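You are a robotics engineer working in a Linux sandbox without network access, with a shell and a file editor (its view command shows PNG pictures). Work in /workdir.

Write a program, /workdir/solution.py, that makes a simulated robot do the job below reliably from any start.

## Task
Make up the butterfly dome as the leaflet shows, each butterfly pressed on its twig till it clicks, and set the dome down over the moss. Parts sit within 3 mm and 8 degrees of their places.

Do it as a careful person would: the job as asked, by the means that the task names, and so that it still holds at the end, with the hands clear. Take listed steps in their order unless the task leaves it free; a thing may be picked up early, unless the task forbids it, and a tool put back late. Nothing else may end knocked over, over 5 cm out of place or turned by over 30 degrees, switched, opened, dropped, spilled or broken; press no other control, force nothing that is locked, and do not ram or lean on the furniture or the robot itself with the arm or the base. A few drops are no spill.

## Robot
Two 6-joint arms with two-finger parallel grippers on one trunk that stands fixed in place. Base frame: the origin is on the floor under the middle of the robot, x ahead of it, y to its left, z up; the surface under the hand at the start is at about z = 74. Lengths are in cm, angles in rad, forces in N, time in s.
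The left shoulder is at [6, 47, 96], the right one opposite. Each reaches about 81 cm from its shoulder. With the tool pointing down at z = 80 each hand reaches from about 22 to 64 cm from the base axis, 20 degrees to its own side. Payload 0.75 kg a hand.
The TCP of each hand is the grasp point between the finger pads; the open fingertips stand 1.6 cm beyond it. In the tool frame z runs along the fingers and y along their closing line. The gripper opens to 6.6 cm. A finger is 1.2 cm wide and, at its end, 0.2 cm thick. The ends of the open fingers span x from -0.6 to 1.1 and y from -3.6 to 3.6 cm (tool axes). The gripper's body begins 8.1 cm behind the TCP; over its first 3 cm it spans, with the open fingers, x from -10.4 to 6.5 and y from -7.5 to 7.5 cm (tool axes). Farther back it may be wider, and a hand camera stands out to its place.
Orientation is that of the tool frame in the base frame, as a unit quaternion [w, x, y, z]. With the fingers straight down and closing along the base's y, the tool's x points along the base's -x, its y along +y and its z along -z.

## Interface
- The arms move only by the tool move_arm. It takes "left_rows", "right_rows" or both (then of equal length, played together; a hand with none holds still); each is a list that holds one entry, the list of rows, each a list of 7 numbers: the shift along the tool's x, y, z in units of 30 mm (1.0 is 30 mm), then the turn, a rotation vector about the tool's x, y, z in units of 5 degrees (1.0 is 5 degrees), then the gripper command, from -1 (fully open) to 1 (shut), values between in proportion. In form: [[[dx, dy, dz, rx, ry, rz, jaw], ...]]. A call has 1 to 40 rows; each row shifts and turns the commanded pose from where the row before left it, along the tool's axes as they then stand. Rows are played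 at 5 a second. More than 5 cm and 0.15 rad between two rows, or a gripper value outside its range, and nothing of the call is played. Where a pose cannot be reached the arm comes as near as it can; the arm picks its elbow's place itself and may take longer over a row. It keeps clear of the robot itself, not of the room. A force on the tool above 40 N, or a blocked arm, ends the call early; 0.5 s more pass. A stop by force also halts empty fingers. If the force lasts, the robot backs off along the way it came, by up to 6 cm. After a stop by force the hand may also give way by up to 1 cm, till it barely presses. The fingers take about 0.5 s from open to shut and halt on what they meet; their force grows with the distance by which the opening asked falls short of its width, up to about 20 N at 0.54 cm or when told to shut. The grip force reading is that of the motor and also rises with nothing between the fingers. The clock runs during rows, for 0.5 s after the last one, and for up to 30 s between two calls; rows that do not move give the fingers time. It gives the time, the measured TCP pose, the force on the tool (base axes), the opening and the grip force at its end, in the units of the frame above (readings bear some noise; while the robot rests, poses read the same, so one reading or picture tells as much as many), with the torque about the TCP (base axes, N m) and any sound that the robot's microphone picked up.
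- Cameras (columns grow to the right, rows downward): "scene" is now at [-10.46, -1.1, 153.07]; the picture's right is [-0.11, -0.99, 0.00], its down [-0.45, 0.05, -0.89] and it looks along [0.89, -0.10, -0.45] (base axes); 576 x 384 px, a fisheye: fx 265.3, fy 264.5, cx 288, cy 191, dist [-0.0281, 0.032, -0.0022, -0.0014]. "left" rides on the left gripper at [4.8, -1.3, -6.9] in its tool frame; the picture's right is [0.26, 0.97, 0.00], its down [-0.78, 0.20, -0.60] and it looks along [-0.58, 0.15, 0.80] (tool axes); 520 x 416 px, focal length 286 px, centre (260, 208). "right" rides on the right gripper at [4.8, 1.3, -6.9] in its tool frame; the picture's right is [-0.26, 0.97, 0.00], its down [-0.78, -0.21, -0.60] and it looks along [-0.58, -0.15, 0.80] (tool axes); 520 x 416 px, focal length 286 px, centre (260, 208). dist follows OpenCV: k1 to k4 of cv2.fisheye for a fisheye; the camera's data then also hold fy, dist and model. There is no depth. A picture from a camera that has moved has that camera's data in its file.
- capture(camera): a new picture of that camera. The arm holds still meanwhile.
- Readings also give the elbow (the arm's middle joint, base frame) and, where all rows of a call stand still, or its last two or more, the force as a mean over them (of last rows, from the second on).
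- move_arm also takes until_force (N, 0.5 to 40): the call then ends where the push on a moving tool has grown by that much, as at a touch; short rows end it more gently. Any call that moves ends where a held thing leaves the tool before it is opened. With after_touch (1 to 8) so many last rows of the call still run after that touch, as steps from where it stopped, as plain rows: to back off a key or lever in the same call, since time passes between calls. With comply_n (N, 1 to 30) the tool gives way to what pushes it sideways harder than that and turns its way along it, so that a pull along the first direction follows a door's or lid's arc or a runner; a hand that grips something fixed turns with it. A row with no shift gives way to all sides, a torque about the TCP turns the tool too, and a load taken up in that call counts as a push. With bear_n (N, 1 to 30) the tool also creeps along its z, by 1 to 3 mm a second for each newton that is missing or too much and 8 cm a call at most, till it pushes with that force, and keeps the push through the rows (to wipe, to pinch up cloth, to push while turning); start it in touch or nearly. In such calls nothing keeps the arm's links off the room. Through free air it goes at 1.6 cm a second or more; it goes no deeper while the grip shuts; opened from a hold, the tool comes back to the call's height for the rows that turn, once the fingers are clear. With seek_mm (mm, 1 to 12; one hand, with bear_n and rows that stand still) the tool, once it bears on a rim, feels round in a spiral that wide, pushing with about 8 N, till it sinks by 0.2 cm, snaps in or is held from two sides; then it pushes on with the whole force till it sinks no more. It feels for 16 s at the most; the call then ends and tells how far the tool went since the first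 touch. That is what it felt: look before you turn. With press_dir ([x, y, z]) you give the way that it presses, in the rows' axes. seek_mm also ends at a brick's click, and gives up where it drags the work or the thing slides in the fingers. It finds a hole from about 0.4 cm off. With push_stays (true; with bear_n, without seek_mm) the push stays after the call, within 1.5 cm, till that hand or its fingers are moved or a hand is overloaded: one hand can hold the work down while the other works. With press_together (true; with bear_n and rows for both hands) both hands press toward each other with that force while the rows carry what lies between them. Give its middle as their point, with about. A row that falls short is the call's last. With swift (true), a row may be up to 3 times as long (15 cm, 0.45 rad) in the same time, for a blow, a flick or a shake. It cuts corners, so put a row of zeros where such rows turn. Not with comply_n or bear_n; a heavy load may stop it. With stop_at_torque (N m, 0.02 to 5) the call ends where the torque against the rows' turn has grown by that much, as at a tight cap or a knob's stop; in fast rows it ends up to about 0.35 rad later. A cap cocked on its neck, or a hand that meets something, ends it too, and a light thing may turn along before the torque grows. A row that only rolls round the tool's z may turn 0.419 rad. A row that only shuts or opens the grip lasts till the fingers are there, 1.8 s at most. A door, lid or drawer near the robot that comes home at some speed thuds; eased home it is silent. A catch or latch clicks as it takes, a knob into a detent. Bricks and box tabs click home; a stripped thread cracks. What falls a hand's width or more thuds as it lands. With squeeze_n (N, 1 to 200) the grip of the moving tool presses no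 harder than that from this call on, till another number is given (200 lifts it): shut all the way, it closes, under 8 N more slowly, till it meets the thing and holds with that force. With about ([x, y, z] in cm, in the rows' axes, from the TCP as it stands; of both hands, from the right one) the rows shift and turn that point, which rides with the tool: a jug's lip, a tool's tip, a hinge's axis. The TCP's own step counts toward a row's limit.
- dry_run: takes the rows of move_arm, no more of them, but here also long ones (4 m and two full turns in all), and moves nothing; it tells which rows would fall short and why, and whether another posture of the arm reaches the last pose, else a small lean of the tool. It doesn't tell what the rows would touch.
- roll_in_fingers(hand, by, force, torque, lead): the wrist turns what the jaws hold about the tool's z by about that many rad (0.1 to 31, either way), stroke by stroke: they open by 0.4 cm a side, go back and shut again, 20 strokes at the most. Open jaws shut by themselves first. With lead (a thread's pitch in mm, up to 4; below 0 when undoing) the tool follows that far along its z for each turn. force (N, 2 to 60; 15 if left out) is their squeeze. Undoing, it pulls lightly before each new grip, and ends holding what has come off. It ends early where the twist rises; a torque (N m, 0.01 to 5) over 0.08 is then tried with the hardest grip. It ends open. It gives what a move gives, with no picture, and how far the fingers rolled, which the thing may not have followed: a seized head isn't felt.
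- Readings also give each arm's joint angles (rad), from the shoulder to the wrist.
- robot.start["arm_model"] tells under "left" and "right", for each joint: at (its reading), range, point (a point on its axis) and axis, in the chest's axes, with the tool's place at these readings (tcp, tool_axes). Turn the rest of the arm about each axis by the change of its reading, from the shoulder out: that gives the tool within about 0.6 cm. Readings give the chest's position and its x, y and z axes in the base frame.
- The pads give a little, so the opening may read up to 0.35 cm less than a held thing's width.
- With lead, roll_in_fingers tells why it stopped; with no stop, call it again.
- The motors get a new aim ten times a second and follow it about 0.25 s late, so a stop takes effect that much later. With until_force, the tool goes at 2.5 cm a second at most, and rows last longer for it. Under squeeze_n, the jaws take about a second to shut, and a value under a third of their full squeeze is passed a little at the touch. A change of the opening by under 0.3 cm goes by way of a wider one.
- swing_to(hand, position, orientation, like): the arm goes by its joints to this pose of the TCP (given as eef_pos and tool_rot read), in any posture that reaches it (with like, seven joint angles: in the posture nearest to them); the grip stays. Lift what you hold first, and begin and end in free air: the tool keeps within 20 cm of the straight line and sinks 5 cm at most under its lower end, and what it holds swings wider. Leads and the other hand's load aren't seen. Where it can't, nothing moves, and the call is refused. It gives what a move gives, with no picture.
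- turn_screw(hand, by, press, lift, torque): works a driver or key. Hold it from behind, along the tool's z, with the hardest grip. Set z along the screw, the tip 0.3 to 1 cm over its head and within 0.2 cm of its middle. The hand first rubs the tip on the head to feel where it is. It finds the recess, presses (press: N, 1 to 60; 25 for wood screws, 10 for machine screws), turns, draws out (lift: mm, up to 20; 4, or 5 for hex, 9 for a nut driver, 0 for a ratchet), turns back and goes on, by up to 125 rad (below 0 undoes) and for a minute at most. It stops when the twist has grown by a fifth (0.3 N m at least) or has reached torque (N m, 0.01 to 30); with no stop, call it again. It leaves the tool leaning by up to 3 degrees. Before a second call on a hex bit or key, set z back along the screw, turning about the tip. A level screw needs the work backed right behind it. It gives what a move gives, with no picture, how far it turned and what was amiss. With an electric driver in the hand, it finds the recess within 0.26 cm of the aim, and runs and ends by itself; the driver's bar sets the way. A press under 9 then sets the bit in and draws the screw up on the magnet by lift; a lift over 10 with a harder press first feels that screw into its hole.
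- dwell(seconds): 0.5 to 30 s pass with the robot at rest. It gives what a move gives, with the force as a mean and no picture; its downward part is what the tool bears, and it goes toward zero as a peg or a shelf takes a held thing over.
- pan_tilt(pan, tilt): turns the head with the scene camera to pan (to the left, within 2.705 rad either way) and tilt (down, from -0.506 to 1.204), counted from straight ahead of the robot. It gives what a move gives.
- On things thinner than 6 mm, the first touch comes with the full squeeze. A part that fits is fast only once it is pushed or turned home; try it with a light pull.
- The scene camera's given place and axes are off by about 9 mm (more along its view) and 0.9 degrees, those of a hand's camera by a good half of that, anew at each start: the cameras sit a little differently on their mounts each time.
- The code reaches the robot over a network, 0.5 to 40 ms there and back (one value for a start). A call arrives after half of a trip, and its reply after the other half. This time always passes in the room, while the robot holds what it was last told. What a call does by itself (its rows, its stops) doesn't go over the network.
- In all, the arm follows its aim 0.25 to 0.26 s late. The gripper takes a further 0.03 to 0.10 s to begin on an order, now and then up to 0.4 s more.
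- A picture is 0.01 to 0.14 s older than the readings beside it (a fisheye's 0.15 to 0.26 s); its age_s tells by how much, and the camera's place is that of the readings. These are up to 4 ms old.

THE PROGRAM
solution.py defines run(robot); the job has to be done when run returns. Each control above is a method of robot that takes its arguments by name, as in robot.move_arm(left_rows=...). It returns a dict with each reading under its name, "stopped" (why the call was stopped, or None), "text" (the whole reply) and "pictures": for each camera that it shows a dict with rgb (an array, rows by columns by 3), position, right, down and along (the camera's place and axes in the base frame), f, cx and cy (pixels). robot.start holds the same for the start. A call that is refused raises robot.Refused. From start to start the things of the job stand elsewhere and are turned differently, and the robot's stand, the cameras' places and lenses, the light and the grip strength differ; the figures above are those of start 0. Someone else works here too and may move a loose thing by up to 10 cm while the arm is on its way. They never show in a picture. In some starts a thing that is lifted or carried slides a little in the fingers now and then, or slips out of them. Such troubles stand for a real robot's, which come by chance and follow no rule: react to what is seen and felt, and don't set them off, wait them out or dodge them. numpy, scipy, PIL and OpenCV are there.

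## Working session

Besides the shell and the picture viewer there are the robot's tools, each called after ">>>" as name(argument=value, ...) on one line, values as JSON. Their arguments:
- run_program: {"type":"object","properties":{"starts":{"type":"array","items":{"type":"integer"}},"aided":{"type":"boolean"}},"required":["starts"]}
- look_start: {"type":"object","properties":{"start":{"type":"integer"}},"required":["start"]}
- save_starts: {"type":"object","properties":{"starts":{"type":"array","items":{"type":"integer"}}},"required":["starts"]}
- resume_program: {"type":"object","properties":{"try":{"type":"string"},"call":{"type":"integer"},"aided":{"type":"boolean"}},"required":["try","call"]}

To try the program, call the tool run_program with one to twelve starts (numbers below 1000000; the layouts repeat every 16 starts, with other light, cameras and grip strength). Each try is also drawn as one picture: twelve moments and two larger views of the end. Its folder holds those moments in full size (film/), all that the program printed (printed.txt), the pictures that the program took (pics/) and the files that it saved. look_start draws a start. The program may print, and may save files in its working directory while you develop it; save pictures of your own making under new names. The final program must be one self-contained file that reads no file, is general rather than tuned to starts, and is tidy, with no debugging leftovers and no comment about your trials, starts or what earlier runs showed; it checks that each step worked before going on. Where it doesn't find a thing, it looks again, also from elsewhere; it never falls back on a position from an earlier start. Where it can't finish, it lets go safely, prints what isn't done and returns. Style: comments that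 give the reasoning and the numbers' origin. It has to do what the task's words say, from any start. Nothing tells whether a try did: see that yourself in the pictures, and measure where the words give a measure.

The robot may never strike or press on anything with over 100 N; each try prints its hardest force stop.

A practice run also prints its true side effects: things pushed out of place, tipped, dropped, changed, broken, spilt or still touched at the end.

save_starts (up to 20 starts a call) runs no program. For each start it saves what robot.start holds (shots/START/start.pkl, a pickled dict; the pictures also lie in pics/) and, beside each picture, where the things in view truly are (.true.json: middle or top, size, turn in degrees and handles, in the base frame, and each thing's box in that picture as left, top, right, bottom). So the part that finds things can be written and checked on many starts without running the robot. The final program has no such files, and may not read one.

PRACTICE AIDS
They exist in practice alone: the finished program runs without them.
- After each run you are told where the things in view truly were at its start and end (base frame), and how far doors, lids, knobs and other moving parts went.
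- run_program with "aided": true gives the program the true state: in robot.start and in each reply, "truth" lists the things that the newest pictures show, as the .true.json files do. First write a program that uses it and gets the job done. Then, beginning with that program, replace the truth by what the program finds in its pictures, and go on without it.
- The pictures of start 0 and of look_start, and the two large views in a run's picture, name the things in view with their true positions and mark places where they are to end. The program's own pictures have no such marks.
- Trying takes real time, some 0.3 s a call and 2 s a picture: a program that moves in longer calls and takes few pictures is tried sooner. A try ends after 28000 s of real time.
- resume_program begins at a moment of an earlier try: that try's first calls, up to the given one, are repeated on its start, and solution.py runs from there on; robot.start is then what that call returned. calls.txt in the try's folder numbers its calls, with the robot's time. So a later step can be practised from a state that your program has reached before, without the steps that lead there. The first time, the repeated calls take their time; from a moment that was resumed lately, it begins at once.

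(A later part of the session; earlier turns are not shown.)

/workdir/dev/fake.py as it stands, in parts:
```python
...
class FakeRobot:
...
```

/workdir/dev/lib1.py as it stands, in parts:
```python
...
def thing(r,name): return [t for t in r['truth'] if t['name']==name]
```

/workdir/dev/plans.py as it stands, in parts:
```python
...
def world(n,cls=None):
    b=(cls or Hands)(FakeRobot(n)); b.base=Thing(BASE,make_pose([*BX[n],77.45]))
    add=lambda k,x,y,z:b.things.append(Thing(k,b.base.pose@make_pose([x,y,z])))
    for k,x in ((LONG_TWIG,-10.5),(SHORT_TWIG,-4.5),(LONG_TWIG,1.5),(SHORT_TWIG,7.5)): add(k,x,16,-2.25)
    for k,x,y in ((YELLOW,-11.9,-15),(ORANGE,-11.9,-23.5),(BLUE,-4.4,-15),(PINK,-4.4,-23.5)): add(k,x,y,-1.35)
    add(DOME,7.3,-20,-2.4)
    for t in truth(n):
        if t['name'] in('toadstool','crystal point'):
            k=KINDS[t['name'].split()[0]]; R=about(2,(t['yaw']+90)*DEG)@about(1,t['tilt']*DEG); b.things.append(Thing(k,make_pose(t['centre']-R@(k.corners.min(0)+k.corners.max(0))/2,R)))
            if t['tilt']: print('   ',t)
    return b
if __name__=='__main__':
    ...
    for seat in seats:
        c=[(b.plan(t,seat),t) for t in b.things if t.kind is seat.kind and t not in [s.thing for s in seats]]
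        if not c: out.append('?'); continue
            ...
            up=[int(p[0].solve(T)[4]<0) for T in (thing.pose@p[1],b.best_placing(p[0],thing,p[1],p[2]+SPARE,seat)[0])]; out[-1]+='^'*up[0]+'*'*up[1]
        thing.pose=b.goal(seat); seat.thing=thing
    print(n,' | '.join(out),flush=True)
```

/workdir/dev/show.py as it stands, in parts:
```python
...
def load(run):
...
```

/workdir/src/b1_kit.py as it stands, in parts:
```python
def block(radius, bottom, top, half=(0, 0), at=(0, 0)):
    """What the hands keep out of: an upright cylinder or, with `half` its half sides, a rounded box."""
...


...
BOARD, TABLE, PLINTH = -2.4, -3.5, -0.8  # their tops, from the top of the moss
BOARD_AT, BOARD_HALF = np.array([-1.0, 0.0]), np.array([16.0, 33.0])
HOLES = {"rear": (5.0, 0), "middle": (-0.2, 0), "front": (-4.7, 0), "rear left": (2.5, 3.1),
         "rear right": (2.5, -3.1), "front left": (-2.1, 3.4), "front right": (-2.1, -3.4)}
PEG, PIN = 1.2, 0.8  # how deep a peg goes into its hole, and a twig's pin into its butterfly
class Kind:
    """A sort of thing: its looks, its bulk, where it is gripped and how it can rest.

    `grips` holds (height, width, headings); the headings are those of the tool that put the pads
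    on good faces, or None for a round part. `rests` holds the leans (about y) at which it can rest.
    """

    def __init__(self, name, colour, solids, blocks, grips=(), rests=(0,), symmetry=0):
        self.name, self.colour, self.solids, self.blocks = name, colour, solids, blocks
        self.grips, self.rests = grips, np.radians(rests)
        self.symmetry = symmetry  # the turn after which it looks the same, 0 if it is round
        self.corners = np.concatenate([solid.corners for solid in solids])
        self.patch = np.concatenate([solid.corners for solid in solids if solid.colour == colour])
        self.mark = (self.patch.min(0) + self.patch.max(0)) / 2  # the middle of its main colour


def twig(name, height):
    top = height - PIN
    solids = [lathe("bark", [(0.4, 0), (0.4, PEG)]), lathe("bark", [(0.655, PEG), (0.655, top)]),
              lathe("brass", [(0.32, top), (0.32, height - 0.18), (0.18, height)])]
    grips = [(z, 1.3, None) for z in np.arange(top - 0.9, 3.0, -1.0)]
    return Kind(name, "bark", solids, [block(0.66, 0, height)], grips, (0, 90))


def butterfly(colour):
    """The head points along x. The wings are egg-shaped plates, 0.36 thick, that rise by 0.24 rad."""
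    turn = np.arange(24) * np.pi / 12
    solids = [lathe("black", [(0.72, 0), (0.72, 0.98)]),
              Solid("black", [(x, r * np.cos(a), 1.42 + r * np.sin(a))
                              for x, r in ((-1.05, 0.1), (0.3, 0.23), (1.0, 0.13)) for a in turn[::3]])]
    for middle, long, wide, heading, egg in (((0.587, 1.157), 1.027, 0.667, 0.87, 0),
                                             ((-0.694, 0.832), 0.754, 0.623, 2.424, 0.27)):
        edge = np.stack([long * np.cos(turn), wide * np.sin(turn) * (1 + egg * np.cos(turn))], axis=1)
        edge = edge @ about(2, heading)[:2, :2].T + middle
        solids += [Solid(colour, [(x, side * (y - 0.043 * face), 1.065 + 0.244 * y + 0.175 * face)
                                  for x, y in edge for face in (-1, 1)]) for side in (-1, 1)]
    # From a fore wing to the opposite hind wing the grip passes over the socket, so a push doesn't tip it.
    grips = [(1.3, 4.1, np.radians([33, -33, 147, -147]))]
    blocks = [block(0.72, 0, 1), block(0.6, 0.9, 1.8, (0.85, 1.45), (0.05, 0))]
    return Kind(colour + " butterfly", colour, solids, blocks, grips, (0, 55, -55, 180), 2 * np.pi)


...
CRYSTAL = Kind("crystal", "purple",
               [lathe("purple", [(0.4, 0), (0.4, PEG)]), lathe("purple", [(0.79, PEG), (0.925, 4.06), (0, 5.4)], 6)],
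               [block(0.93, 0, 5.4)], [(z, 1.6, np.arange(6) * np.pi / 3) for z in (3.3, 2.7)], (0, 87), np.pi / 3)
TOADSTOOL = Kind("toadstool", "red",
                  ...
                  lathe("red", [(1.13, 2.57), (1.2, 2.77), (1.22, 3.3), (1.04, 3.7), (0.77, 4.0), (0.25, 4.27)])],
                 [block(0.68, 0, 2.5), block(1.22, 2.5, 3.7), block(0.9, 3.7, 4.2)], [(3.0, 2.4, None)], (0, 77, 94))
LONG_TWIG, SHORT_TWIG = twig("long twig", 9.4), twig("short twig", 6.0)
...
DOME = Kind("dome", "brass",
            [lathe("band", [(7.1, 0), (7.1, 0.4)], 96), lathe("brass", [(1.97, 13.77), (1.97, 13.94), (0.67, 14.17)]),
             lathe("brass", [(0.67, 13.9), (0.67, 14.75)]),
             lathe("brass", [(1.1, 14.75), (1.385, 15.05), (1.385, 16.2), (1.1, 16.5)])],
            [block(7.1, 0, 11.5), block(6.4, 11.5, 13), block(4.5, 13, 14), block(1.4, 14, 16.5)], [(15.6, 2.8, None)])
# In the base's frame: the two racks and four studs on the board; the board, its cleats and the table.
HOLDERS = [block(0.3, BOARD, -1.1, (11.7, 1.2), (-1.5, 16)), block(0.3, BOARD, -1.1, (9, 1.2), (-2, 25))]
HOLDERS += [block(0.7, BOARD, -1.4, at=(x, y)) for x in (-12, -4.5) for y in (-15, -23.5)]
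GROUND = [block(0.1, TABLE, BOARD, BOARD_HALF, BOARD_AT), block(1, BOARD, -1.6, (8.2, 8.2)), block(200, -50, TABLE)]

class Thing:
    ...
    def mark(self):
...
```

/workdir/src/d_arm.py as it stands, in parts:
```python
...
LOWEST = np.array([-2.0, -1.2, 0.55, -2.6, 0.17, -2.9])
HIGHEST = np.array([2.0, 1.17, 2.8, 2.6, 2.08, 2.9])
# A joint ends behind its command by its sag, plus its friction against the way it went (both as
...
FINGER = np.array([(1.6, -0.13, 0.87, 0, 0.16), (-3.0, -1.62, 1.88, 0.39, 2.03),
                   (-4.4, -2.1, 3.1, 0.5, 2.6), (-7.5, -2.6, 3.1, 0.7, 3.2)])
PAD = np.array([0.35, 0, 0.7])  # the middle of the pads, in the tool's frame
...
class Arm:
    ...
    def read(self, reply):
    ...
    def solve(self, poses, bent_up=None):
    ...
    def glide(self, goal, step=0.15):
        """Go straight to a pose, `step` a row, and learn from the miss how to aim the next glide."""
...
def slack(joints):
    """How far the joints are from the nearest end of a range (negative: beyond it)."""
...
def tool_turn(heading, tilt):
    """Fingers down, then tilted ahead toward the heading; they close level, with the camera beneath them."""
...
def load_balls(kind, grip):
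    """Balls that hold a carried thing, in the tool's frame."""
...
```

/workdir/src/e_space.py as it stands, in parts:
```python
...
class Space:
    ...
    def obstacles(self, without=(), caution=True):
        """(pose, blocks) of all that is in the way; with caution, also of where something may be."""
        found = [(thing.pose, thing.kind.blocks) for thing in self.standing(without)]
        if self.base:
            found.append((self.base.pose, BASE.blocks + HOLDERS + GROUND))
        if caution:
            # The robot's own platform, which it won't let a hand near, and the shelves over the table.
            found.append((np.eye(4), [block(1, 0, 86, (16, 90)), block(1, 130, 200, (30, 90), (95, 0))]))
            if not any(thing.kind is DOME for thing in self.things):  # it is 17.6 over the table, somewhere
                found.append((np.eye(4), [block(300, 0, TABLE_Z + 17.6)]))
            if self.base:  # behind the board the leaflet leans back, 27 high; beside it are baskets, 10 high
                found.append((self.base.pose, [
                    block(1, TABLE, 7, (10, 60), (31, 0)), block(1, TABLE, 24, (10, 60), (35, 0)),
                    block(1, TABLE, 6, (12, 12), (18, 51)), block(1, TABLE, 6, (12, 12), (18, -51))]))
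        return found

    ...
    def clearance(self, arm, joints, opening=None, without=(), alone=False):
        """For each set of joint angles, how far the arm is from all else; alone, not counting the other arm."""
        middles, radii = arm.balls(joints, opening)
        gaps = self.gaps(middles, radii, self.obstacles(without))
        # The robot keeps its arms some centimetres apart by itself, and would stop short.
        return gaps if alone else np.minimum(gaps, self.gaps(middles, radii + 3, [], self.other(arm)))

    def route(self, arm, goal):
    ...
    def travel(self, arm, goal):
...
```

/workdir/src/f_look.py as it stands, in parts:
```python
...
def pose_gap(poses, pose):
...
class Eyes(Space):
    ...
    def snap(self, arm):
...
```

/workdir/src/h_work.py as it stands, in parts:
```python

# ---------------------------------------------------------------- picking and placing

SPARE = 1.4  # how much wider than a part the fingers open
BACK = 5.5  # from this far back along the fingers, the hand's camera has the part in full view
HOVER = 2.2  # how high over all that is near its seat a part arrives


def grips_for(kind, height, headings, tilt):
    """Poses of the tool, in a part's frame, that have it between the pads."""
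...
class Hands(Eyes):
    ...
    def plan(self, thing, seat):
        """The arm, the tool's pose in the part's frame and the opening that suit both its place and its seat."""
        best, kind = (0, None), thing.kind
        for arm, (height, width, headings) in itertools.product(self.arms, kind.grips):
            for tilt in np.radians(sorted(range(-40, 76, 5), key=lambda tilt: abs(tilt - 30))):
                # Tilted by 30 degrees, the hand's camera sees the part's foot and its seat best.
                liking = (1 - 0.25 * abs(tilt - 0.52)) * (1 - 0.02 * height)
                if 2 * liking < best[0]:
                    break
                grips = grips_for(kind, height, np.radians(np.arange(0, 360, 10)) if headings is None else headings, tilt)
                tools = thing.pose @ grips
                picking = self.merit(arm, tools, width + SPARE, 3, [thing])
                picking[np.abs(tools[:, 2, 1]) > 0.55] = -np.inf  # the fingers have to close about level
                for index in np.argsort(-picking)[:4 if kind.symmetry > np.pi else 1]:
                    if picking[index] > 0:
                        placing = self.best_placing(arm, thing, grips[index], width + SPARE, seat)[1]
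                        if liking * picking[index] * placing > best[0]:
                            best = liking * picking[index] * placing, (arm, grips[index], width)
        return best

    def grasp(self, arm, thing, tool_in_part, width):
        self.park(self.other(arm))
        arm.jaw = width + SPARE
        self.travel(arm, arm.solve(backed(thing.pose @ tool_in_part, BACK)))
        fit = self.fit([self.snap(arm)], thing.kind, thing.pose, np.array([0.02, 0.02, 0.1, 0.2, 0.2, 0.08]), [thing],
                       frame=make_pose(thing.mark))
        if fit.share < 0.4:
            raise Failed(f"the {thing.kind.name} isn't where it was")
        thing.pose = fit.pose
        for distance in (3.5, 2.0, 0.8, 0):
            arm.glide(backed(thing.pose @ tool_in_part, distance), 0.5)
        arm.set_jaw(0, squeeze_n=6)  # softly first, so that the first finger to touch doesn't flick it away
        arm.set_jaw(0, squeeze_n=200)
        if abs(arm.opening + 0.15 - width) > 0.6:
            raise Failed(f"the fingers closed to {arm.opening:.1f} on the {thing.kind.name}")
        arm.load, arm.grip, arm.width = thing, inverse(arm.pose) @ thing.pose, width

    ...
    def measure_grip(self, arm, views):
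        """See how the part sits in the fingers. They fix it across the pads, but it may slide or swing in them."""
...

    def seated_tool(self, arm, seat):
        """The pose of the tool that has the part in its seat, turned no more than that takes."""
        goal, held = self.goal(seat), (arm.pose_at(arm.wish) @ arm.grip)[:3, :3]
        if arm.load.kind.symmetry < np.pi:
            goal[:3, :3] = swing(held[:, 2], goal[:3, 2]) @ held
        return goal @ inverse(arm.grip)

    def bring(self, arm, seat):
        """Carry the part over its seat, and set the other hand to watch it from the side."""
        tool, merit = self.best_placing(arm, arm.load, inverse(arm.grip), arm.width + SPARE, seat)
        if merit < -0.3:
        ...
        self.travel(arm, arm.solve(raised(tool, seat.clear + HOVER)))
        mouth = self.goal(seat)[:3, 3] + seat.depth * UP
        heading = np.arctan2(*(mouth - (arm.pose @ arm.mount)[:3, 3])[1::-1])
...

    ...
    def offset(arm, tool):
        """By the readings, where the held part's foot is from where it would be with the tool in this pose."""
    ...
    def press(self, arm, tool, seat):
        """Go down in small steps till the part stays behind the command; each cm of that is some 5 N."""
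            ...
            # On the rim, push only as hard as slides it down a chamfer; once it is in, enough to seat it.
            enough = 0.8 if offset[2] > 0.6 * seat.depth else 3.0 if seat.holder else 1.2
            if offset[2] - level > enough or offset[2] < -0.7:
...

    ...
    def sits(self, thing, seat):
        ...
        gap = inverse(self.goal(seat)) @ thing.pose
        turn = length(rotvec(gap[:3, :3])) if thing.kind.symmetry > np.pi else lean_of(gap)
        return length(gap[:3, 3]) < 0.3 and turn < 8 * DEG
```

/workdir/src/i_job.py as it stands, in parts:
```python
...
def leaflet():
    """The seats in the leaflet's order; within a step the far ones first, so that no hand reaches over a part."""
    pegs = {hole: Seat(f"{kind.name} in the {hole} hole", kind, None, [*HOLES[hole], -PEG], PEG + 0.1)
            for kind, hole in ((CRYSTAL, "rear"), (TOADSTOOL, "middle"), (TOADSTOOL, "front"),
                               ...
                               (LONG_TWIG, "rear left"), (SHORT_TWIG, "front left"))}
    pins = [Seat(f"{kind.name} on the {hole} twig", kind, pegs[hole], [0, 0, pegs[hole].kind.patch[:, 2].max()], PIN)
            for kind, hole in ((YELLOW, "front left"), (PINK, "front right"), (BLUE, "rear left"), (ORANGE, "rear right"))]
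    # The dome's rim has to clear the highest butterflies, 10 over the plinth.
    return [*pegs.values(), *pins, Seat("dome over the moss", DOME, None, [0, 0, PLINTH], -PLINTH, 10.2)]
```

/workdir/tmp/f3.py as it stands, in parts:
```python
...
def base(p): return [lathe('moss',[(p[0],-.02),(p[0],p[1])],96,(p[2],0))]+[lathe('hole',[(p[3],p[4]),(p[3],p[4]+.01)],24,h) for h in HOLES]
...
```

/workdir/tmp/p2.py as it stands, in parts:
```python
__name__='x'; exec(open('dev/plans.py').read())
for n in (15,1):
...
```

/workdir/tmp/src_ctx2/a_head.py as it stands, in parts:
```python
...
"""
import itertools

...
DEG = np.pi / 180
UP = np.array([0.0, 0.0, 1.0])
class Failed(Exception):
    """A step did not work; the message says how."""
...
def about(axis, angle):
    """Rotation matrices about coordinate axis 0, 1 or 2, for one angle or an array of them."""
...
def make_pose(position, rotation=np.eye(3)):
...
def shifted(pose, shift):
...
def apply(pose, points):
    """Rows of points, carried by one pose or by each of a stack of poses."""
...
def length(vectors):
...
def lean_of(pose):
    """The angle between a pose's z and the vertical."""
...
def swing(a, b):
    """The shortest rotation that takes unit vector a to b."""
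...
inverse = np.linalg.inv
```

```bash
cd /workdir; python3 - <<'E'
def rep(a,b):
    global s
    assert s.count(a)==1,(s.count(a),a); s=s.replace(a,b)
def cut(a,b,new):
    global s
    i=s.index(a); j=s.index(b,i); s=s[:i]+new+s[j:]
p='src/b1_kit.py'; s=open(p).read()
cut('    `grips` holds','        self.corners','''    `grips` holds (height, width, headings, liking), with the tool's headings that put the pads on good faces.
    `rests` holds (lean, spin): it rests spun about its z and then leant about y. All these angles are degrees.
    """

    def __init__(self, name, colour, solids, blocks, grips=(), rests=((0, 0),), symmetry=0):
        self.name, self.colour, self.solids, self.blocks, self.grips = name, colour, solids, blocks, grips
        self.rests = [about(1, lean * DEG) @ about(2, spin * DEG) for lean, spin in rests]
        self.symmetry = symmetry  # the turn after which it looks the same, 0 if it is round
''')
rep('''def twig(name''','''ALL_ROUND = range(0, 360, 15)


def twig(name''')
rep('[(z, 1.3, None) for z in np.arange(top - 0.9, 3.0, -1.0)]','[(top - down, 1.3, ALL_ROUND, liking) for down, liking in ((0.9, 0.9), (1.8, 1))]')
rep('grips, (0, 90))','grips, ((0, 0), (90, 0)))')
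rep('np.radians([33, -33, 147, -147]))]','(33, -33, 147, -147), 1)]')
rep('''    return Kind(colour + " butterfly", colour, solids, blocks, grips, (0, 55, -55, 180), 2 * np.pi)''','''    rests = (0, 0), (55, 0), (55, 180), (50, 105), (50, -105), (180, 0)
    return Kind(colour + " butterfly", colour, solids, blocks, grips, rests, 360)''')
rep('[(z, 1.6, np.arange(6) * np.pi / 3) for z in (3.3, 2.7)], (0, 87), np.pi / 3)','''[(3.2, 1.6, range(0, 360, 60), 1), (3.2, 1.8, range(30, 360, 60), 0.6)],
               ((0, 0), (87, 30)), 60)''')
rep(''' [(3.0, 2.4, None)], (0, 77, 94))''','''
                 [(3.0, 2.4, ALL_ROUND, 1)], ((0, 0), (77, 0), (94, 0), (135, 0), (180, 0)))''')
rep(''' [(15.6, 2.8, None)])''','''
            [(15.6, 2.8, ALL_ROUND, 1)])''')
open(p,'w').write(s)

p='src/e_space.py'; s=open(p).read()
rep('BASE.blocks + HOLDERS + GROUND','BASE.blocks + HOLDERS + [CLEATS]')
rep('''        gaps = self.gaps(middles, radii, self.obstacles(without))
''','''        gaps = self.gaps(middles, radii, self.obstacles(without))
        if self.base:  # the thin fingertips may come right down to the ground
            gaps = np.minimum(gaps, self.gaps(middles, radii - (radii < 0.4), [(self.base.pose, GROUND)]))
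''')
open(p,'w').write(s)
p='src/b1_kit.py'; s=open(p).read()
rep('''GROUND = [block(0.1, TABLE, BOARD, BOARD_HALF, BOARD_AT), block(1, BOARD, -1.6, (8.2, 8.2)), block(200, -50, TABLE)]''','''CLEATS = block(1, BOARD, -1.6, (8.2, 8.2))
GROUND = [block(0.1, TABLE, BOARD, BOARD_HALF, BOARD_AT), block(200, -50, TABLE)]''')
rep("the two racks and four studs on the board; the board, its cleats and the table.","the two racks and four studs, the cleats round the base, the board and the table.")
open(p,'w').write(s)

s=open('src/h_work.py').read()
work=s[s.index('    def grasp('):]
open('src/h0_plan.py','w').write('''

# ---------------------------------------------------------------- choosing grips

SPARE = 1.4  # how much wider than a part the fingers open
BACK = 5.5  # from this far back along the fingers, the hand's camera has the part in full view
HOVER = 2.2  # how high over all that is near its seat a part arrives
# Bare spots of the board, in the base's frame, where a part may be set down to be gripped anew.
SPOTS = [(-13, 0), (-13, 7), (-13, -7), (12, 0), (12, 7), (-6, 20.5), (0, 30), (-13, 29)]


def backed(poses, distance):
    return poses @ make_pose(np.multiply.outer(distance, -UP))


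def raised(poses, height):
    return shifted(poses, height * UP)


def gripping(kind, pose, holds):
    """Where the tool grips a part: so far back along the fingers that their tips stay 0.2 over what it lies on."""
    tools = pose @ holds
    tips = apply(tools, [(x, y, FINGER[0, 0]) for x in FINGER[0, 1:3] for y in (-1.5, 1.5)])
    want = apply(pose, kind.corners)[:, 2].min() + 0.2 - tips[..., 2].min(axis=-1)
    return backed(tools, np.clip(want / np.maximum(-tools[..., 2, 2], 0.3), 0, 0.7))


class Grips:
    """All ways to hold a kind of part; `holds` are the poses of the tool in the part's frame."""

    def __init__(self, kind):
        heights, self.widths, headings, liking, tilts = np.array([
            (height, width, heading, liking, tilt) for height, width, headings, liking in kind.grips
            for heading in headings for tilt in [*range(-60, 80, 5), *range(80, 290, 15)]]).T
        turns = tool_turn(headings * DEG, tilts * DEG)
        across = kind.patch @ turns[:, :, 1].T
        middles = np.outer(heights, UP) + turns[:, :, 1] * (across.max(axis=0) + across.min(axis=0))[:, None] / 2
        self.holds = make_pose(middles - turns @ PAD, turns)
        # Tilted by 30 degrees, the hand's camera sees the part's foot and its seat best.
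        self.liking = liking / (1 + np.abs(tilts - 30) / 200)
        alike = np.c_[heights, tilts, headings % (kind.symmetry or 1)]
        self.groups = np.unique(alike, axis=0, return_inverse=True)[1].ravel()

    def best_alike(self, merits):
        """For each grip, the best merit among those that differ from it only by the part's symmetry."""
        best = np.zeros(self.groups.max() + 1)
        np.maximum.at(best, self.groups, merits)
        return best[self.groups]


class Seat:
    """Where a part belongs: at a pose on the base or on a twig.

    The part has to come straight down from `clear` above it, and fits closely for the last `depth` of that.
    """

    def __init__(self, name, kind, holder, pose, depth, clear=0):
        self.name, self.kind, self.holder, self.pose = name, kind, holder, pose
        self.depth, self.clear = depth, max(depth, clear)
        self.thing = None


Move = collections.namedtuple("Move", "merit arm thing hold width seat")


class Planner(Eyes):
    """Chooses the arm and the grip for taking a part to a seat."""

    def goal(self, seat):
        holder = (seat.holder.thing if seat.holder else self.base).pose
        return make_pose(holder[:3, 3], swing(UP, holder[:3, 2]) @ self.base.pose[:3, :3]) @ seat.pose

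    def merit(self, arm, tools, width, lift, thing):
        """How good these poses of the tool are to take hold at or to let go at; at 0 or less they won't do."""
        stages = np.stack([tools, backed(tools, 2), backed(tools, BACK), raised(tools, lift / 2), raised(tools, lift)])
        joints = arm.solve(stages, arm.solve(tools)[:, 4] < 0)
        room = np.minimum(slack(joints).min(axis=0), 1.2 - np.ptp(joints[..., 3], axis=0))
        gap = np.where(room > 0, 4.0, -4)
        for stage in joints:
            live = gap > -0.5
            gap[live] = np.minimum(gap[live], self.clearance(arm, stage[live], width + SPARE, [thing], alone=True))
        # Room counts most. A wrist that is rolled far or nearly straight steers less well.
        return np.tanh(gap / 0.7) * (0.75 + 1.25 * np.clip(room, 0, 0.2) - 0.07 * np.abs(joints[0, :, 3]))

    def merits(self, arm, thing, grips, pose, lift, wanted=True):
        """The merit of each wanted grip on a part in this pose. The fingers must point down and close about level."""
        tools = gripping(thing.kind, pose, grips.holds)
        wanted = wanted & (np.abs(tools[:, 2, 1]) < 0.4) & (tools[:, 2, 2] < -0.15)
        merits = np.zeros(len(tools))
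        merits[wanted] = self.merit(arm, tools[wanted], grips.widths.max(), lift, thing)
        return np.maximum(merits, 0) * (1 - 2 * np.abs(tools[:, 2, 1]))

    def stopovers(self, thing):
        """Poses at which a part could rest on a free spot. A twig won't stand, and the dome fits nowhere else."""
        kind = thing.kind
        rests = [] if kind is DOME else kind.rests[kind.colour == "bark":1 if kind.symmetry == 360 else 2]
        poses = []
        for spot, rest, yaw in itertools.product(SPOTS, rests, range(0, 360, 20)):
            if lean_of(rest) > 0.1 or yaw < max(kind.symmetry, 1):
                corners = kind.corners @ (about(2, yaw * DEG) @ rest).T
                foot = np.r_[(corners.min(0) + corners.max(0))[:2] / 2, corners[:, 2].min()]
                poses.append(make_pose([*spot, BOARD] - foot, about(2, yaw * DEG) @ rest))
        balls = load_balls(kind, np.eye(4))
        poses = np.reshape(poses, (-1, 4, 4))
        return poses[self.gaps(apply(self.base.pose @ poses, balls[:, :3]), balls[:, 3], self.obstacles([thing])) > 0.5]

    def plan(self, thing, seat):
        """The best move of a part: to its seat or, where no one grip suits both places, to a stopover."""
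        grips = Grips(thing.kind)
        here = np.array([self.merits(arm, thing, grips, thing.pose, 3) for arm in self.arms]) * grips.liking
        there = np.array([grips.best_alike(self.merits(arm, thing, grips, self.goal(seat), seat.clear + HOVER))
                          for arm in self.arms])

        def best_move(merits, target):
            side, index = np.unravel_index(np.argmax(merits), merits.shape)
            return Move(merits.max(), self.arms[side], thing, grips.holds[index], grips.widths[index], target)

        best = best_move(here * there, seat)
        detour = 0.3  # gripping twice is worth so much less than gripping once
        wanted = [grips.best_alike(merits) > 0.3 * here.max() for merits in here] | (there > 0.3 * there.max())
        for pose in self.stopovers(thing) if best.merit < 0.8 * detour * here.max() * there.max() else ():
            stop = np.array([self.merits(arm, thing, grips, self.base.pose @ pose, 3, some)
                             for arm, some in zip(self.arms, wanted)])
            onward = detour * np.max(stop * grips.liking * there)
            move = best_move(here * [grips.best_alike(merits) for merits in stop] * onward,
                             Seat("stopover", thing.kind, None, pose, 0, 1))
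            best = max(best, move, key=lambda move: move.merit)
        return best
''')
s='''

# ---------------------------------------------------------------- picking and placing

class Hands(Planner):
    """Picks up parts and seats them."""

'''+work
rep('def grasp(self, arm, thing, tool_in_part, width):','def grasp(self, arm, thing, hold, width):')
s=s.replace('thing.pose @ tool_in_part','gripping(thing.kind, thing.pose, hold)')
cut('    def seated_tool','        mouth = self','''    def seated_tools(self, arm, seat, step):
        """The poses of the tool that have the held part in its seat; a round part goes in any way round."""
        spins = np.arange(0, 360, seat.kind.symmetry or step) * DEG
        return self.goal(seat) @ make_pose([0, 0, 0], about(2, spins)) @ inverse(arm.grip)

    def seated_tool(self, arm, seat):
        tools = self.seated_tools(arm, seat, 0.2)
        return tools[np.argmin(length(pose_gap(tools, arm.pose)[:, :3]))]

    def bring(self, arm, seat):
        tools = self.seated_tools(arm, seat, 5)
        merits = self.merit(arm, tools, arm.width, seat.clear + HOVER, arm.load)
        if merits.max() < -0.2:
            raise Failed(f"the {seat.kind.name} can't be put there as it is held")
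        self.travel(arm, arm.solve(raised(tools[np.argmax(merits)], seat.clear + HOVER)))

    def set_down(self, arm, seat):
        self.measure_grip(arm, [self.snap(arm)])
        tool = self.seated_tool(arm, seat)
        for level in (2.2, 1.4, 0.8, 0.5):
            arm.glide(raised(tool, level), 0.3)
        self.press(arm, tool, seat)
        arm.load.pose = arm.pose @ arm.grip

    def post_watcher(self, arm, seat):
        """Set the other hand to look at the seat from the side, across the carrying hand's line of sight."""
''')
rep('''            enough = 0.8 if offset[2] > 0.6 * seat.depth else''','''            enough = 0.4 if not seat.depth else 0.8 if offset[2] > 0.6 * seat.depth else''')
rep('thing.kind.symmetry > np.pi','thing.kind.symmetry == 360')
open('src/h1_work.py','w').write(s)
p='src/a_head.py'; s=open(p).read(); rep('import itertools','import collections\nimport itertools'); open(p,'w').write(s)
p='dev/plans.py'; s=open(p).read()
cut("        c=[(b.plan","        thing.pose=b.goal",'''        t0=time.time(); c=[b.plan(t,seat) for t in b.things if t.kind is seat.kind and t not in [s.thing for s in seats]]
        if not c: out.append('?'); continue
        m=max(c,key=lambda x:x.merit); thing=m.thing
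        d=lambda m:'%.2f %s%.0f'%(m.merit,m.arm.side[0],np.degrees(np.arctan2(-m.hold[2,0],-m.hold[2,2])))
        out.append(seat.kind.name[:2]+' '+d(m))
        if m.seat is not seat:
            thing.pose=b.goal(m.seat); out[-1]+=' VIA %s lean %.0f %s (%.0fs)'%(m.seat.pose[:2,3].round(),np.degrees(lean_of(thing.pose)),d(b.plan(thing,seat)),time.time()-t0)
''')
rep("@about(1,t['tilt']*DEG);","@about(1,t['tilt']*DEG)@about(2,30*DEG*(k is CRYSTAL and t['tilt']>0));"); rep("            if t['tilt']: print('   ',t)\n","")
open(p,'w').write(s)
E
rm src/h_work.py; timeout 570 python3 dev/plans.py 0 1 2 3 7 10 11 12 13 15
```

```text
Traceback (most recent call last):
  File "/workdir/dev/plans.py", line 19, in <module>
    t0=time.time(); c=[b.plan(t,seat) for t in b.things if t.kind is seat.kind and t not in [s.thing for s in seats]]
                       ~~~~~~^^^^^^^^
  File "<string>", line 111, in plan
  File "<string>", line 71, in goal
ValueError: matmul: Input operand 1 has a mismatch in its core dimension 0, with gufunc signature (n?,k),(k,m?)->(n?,m?) (size 3 is different from 4)
```

```bash
cd /workdir; cat > dev/ed.py <<'E'
class Ed:
    def __init__(s,p): s.p=p; s.s=open(p).read()
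    def __enter__(s): return s
    def __exit__(s,t,*a):
        if t is None: open(s.p,'w').write(s.s)
    def rep(s,a,b):
        assert s.s.count(a)==1,(s.s.count(a),a); s.s=s.s.replace(a,b)
    def cut(s,a,b,new):
        i=s.s.index(a); j=s.s.index(b,i) if b else len(s.s); s.s=s.s[:i]+new+s.s[j:]
E
python3 - <<'E'
exec(open('dev/ed.py').read())
with Ed('src/i_job.py') as e:
    e.rep('[*HOLES[hole], -PEG]','make_pose([*HOLES[hole], -PEG])'); e.rep(' [0, 0, pegs[hole].kind.patch[:, 2].max()]','\n                 make_pose(pegs[hole].kind.patch[:, 2].max() * UP)'); e.rep('[0, 0, PLINTH]','make_pose(PLINTH * UP)')
E
timeout 570 python3 dev/plans.py 0 1 2 3 7 10 11 12 13 15
```

```text
0 cr 0.77 l30 | to 0.78 l25 | to 0.77 l30 | lo 0.95 l30 | sh 0.72 l20 | lo 0.97 l25 | sh 0.85 l30 | ye 0.81 l35 | pi 0.78 r25 | bl 0.66 l40 | or 0.83 r45 | do 0.88 r45
1 cr 0.58 l50 | to 0.73 l40 | to 0.68 l35 | lo 0.77 r45 | sh 0.61 l45 | lo 0.96 l35 | sh 0.86 l30 | ye 0.57 r45 | pi 0.83 r25 | bl 0.23 r25 VIA [-13.   0.] lean 0 0.86 l35 (2s) | or 0.81 r45 | do 0.90 r45
2 cr 0.82 r35 | to 0.77 l30 | to 0.63 l30 | lo 0.90 r40 | sh 0.70 l30 | lo 0.99 l30 | sh 0.85 l30 | ye 0.84 r20 | pi 0.71 r25 | bl 0.71 r30 | or 0.76 r40 | do 0.97 r35
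3 cr 0.87 r30 | to 0.72 l40 | to 0.42 r-55 | lo 0.99 r30 | sh 0.74 r35 | lo 0.95 l35 | sh 0.86 l30 | ye 0.87 r15 | pi 0.69 r20 | bl 0.89 r20 | or 0.81 r10 | do 0.99 r30
7 cr 0.00 l-60 | to 0.75 r30 | to 0.66 l30 | lo 0.96 r35 | sh 0.72 l30 | lo 0.96 l25 | sh 0.84 l30 | ye 0.86 r15 | pi 0.69 r20 | bl 0.86 r20 | or 0.81 r10 | do 0.99 r30
10 cr 0.11 l35 | to 0.80 l30 | to 0.78 r25 | lo 0.90 r40 | sh 0.70 l30 | lo 0.99 l30 | sh 0.85 l30 | ye 0.84 r20 | pi 0.71 r25 | bl 0.71 r30 | or 0.76 r40 | do 0.97 r35
11 cr 0.85 r30 | to 0.59 r35 | to 0.00 l-60 | lo 0.98 r30 | sh 0.83 r30 | lo 0.92 r35 | sh 0.78 l40 | ye 0.86 r30 | pi 0.69 r20 | bl 0.85 r20 | or 0.81 r10 | do 0.99 r30
12 cr 0.68 r40 | to 0.78 l30 | to 0.00 l-60 | lo 0.90 r40 | sh 0.70 l30 | lo 0.99 l30 | sh 0.85 l30 | ye 0.84 r20 | pi 0.71 r25 | bl 0.71 r30 | or 0.76 r40 | do 0.97 r35
13 cr 0.70 l25 | to 0.36 r-35 | to 0.13 l95 VIA [-14.   2.] lean 77 0.68 r65 (4s) | lo 0.96 r35 | sh 0.72 l30 | lo 0.96 l25 | sh 0.84 l30 | ye 0.86 r15 | pi 0.69 r20 | bl 0.86 r20 | or 0.81 r10 | do 0.99 r30
15 cr 0.07 l30 VIA [-13.   7.] lean 0 0.26 r55 (1s) | to 0.66 r40 | to 0.67 l40 | lo 0.61 r55 | sh 0.46 l50 | lo 0.78 l45 | sh 0.78 l40 | ye 0.33 r50 | pi 0.85 r25 | bl 0.19 r25 VIA [-13.  -7.] lean 0 0.70 l45 (1s) | or 0.73 r45 | do 0.77 r55
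```

```bash
cd /workdir; cat > tmp/p2.py <<'E'
__name__='x'; exec(open('dev/plans.py').read())
for n,xy,si in ((7,(25.6,11.6),0),(11,(61.3,4.8),1),(12,(63.8,-.3),1),(10,(55.3,10.8),0),(15,(61.9,19.3),0)):
  b=world(n); seat=leaflet()[si]; th=min(b.things,key=lambda t:length(t.mark[:2]-xy)); G=Grips(th.kind)
  tl=np.degrees(np.arctan2(-G.holds[:,2,0],-G.holds[:,2,2])).round()
  for arm in b.arms:
    T=gripping(th.kind,th.pose,G.holds); ok=(np.abs(T[:,2,1])<.4)&(T[:,2,2]<-.15)&(slack(arm.solve(T))>0)
    h=b.merits(arm,th,G,th.pose,3); t=b.merits(arm,th,G,b.goal(seat),3.5)
    print(n,arm.side,'here',{int(k):float(h[tl==k].max().round(2)) for k in np.unique(tl[h>.01])},'there',np.unique(tl[t>.1]).astype(int))
    if ok.any() and h.max()<.3:
        q=arm.solve(T[ok]); m,r=arm.balls(q,G.widths.max()+SPARE); obs=[(p,[s]) for p,ss in b.obstacles([th]) for s in ss]
        g=np.array([b.gaps(m,r,[o]) for o in obs]+[b.gaps(m,r-(r<.4),[(b.base.pose,GROUND)])]); 
        for i in np.argsort(-g.min(0))[:3]:
            k=g[:,i].argmin(); print('    ',tl[ok][i],'gap %.2f'%g[:,i].min(),apply(obs[k][0],obs[k][1][0][:3]) if k<len(obs) else 'ground',q[i],slack(arm.solve(np.array([backed(T[ok][i],BACK),raised(T[ok][i],3)]))))
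print([j['range'] for j in FakeRobot(0).start['arm_model']['left']['joints']] if 'joints' in FakeRobot(0).start['arm_model']['left'] else FakeRobot(0).start['arm_model']['left'])
E
python3 tmp/p2.py
```

```text
7 left here {} there [-50 -45 -40 -35 -30 -25 -20  20  25  30  35  40  45  50  55]
     -115.0 gap -0.65 [28.1  14.1  78.16] [-1.04  0.84  1.39 -0.05  1.4  -0.09] [0.35 0.39]
     -85.0 gap -0.79 [28.1  14.1  78.16] [-1.07  0.53  1.92  0.01  0.66 -0.15] [0.63 0.57]
     -100.0 gap -0.96 [28.1  14.1  79.02] [-1.05  0.66  1.66 -0.03  1.04 -0.11] [0.59 0.57]
7 right here {} there [-50 -45 -40 -35 -30 -25 -20 -15 -10  15  20  25  30  35  40  45  50  55]
     125.0 gap -0.42 [28.1  14.1  78.16] [ 1.06  1.06  0.99  0.76  0.95 -1.57] [0.25 0.17]
     -115.0 gap -0.65 [28.1  14.1  78.16] [1.11 1.07 0.9  0.52 1.   1.78] [0.23 0.15]
     140.0 gap -0.83 ground [ 1.    1.09  1.08  1.14  0.97 -1.91] [0.2  0.15]
11 left here {} there [45 50 55 60 65]
     35.0 gap 0.02 [57.   4.5 78.2] [-0.71  1.13  0.72  0.29  0.73 -0.5 ] [0.26 0.09]
     40.0 gap -0.01 [51.   4.5 79.9] [-0.72  1.07  0.87  0.42  0.57 -0.63] [0.31 0.15]
     -35.0 gap -0.04 [57.   4.5 78.2] [-0.71  1.1   0.78  0.31  0.69  2.62] [0.28 0.12]
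11 right here {} there [-50 -45 -40 -35 -30 -25 -20 -15 -10  -5   0   5  10  15  20  25  30  35  40  45  50  55  60  65]
12 left here {} there [-50 -45 -40 -35 -30 -25 -20  20  25  30  35  40  45  50  55  60  65]
12 right here {} there [-50 -45 -40 -35 -30 -25 -20 -15 -10  15  20  25  30  35  40  45  50  55  60  65]
10 left here {-30: 0.24, -25: 0.38, -20: 0.07, -15: 0.28, -10: 0.23, -5: 0.22, 10: 0.36, 15: 0.4, 25: 0.36, 30: 0.23, 35: 0.23} there [-50 -45 -40 -35 -30  30  35  40  45  50  55  60]
10 right here {} there [-50 -45 -40 -35 -30 -25 -20  25  30  35  40  45  50  55]
15 left here {-50: 0.58, -45: 0.91, -40: 0.93, -35: 0.94, -30: 0.96, -25: 0.97, -20: 0.96, -15: 0.88, -10: 0.72, 15: 0.86, 20: 0.93, 25: 0.97, 30: 0.96, 35: 0.96, 40: 0.93, 45: 0.92, 50: 0.9, 55: 0.88, 60: 0.78, 65: 0.25} there []
15 right here {} there [-50  55]
{'at': [0.5044, -0.04049, 0.0, 1.64794, 0.00175, 1.54933, 0.503], 'range': [[-3.05433, 3.05433], [-1.81514, 1.22173], [0.0, 0.0], [0.03491, 3.10669], [-3.05433, 3.05433], [-1.8326, 2.19911], [-3.05433, 3.05433]], 'point': [[6.0, 47.0, -4.8], [6.0, 47.0, 0.0], [6.0, 47.0, 0.0], [10.15, 44.71, 30.22], [27.65, 35.05, 29.48], [36.39, 30.22, 29.11], [36.25, 30.28, 18.64]], 'axis': [[0.0, 0.0, -1.0], [0.4833, 0.8755, 0.0], [0.0, 0.0, 0.0], [0.4833, 0.8755, 0.0], [-0.8749, 0.4829, 0.0368], [0.4832, 0.8755, -0.0017], [0.0142, -0.0059, 0.9999]], 'slides': [False, False, False, False, False, False, False], 'tcp': [36.12, 30.34, 9.14], 'tool_axes': [[-0.9999, 0.0006, 0.0134], [0.0006, 1.0, 0.0059], [-0.0134, 0.0059, -0.9999]]}
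```

```bash
cd /workdir; python3 - <<'E'
exec(open('dev/ed.py').read())
with Ed('src/d_arm.py') as e: e.rep('[2.0, 1.17,','[2.0, 1.21,')
with Ed('src/b1_kit.py') as e:
    e.rep('range(0, 360, 15)','range(0, 360, 10)')
    e.rep('(3.2, 1.8, range(30, 360, 60), 0.6)],','(3.2, 1.8, range(30, 360, 60), 0.6), (3.2, 1.7, range(15, 360, 30), 0.5)],')
with Ed('src/h0_plan.py') as e:
    e.rep('SPARE = 1.4','SPARE = 1.0')
    e.cut('        # Room counts most.','    def merits','''        # Room counts most; brushing past a thing is the last resort. A joint near its end steers less well.
        roomy = np.tanh(np.maximum(gap, 0) / 0.7) + 0.04 * np.clip(gap + 0.5, 0, 0.5)
        return roomy * (0.75 + 1.25 * np.clip(room, 0, 0.2) - 0.07 * np.abs(joints[0, :, 3]))

''')
    e.rep('at 0 or less they','at 0 they'); e.rep('np.maximum(merits, 0) * (1 - 2 * np.abs(tools[:, 2, 1]))','merits * (1 - 2 * np.abs(tools[:, 2, 1]))')
with Ed('src/h1_work.py') as e: e.rep('merits.max() < -0.2','merits.max() <= 0')
E
timeout 570 python3 dev/plans.py 1 7 10 11 12 13 15
```

```text
1 cr 0.65 l50 | to 0.77 l35 | to 0.76 l35 | lo 0.85 r45 | sh 0.72 l40 | lo 1.00 l35 | sh 0.92 l30 | ye 0.61 r45 | pi 0.87 r25 | bl 0.25 r25 VIA [-13.  -7.] lean 0 0.90 l35 (1s) | or 0.85 r45 | do 0.92 r45
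7 cr 0.00 r110 VIA [-12.  -9.] lean 87 0.37 r50 (3s) | to 0.80 r30 | to 0.77 l30 | lo 1.03 r30 | sh 0.81 l30 | lo 1.01 l25 | sh 0.90 l30 | ye 0.89 r15 | pi 0.79 r20 | bl 0.90 r20 | or 0.87 r10 | do 1.04 r30
10 cr 0.58 l40 | to 0.84 l30 | to 0.82 r25 | lo 0.97 l35 | sh 0.81 l30 | lo 1.02 l30 | sh 0.92 l30 | ye 0.87 r20 | pi 0.75 r25 | bl 0.72 r30 | or 0.80 r40 | do 1.00 r35
11 cr 0.88 r30 | to 0.69 r35 | to 0.16 l55 | lo 1.03 r30 | sh 0.90 r25 | lo 0.96 r35 | sh 0.87 l35 | ye 0.90 r30 | pi 0.78 r20 | bl 0.89 r20 | or 0.86 r10 | do 1.04 r30
12 cr 0.75 r40 | to 0.82 l30 | to 0.01 l60 | lo 0.97 l35 | sh 0.81 l30 | lo 1.02 l30 | sh 0.92 l30 | ye 0.87 r20 | pi 0.75 r25 | bl 0.72 r30 | or 0.80 r40 | do 1.00 r35
13 cr 0.79 l25 | to 0.24 r-40 | to 0.15 l95 VIA [-14.  -5.] lean 77 0.71 r65 (5s) | lo 1.03 r30 | sh 0.81 l30 | lo 1.01 l25 | sh 0.90 l30 | ye 0.89 r15 | pi 0.79 r20 | bl 0.90 r20 | or 0.87 r10 | do 1.04 r30
15 cr 0.10 l30 VIA [-13.   7.] lean 0 0.36 r50 (2s) | to 0.73 r40 | to 0.72 l35 | lo 0.68 r50 | sh 0.57 l45 | lo 0.88 l45 | sh 0.87 l40 | ye 0.41 r50 | pi 0.89 r25 | bl 0.22 r25 VIA [-13.  -7.] lean 0 0.79 l45 (1s) | or 0.77 r45 | do 0.81 r50
```

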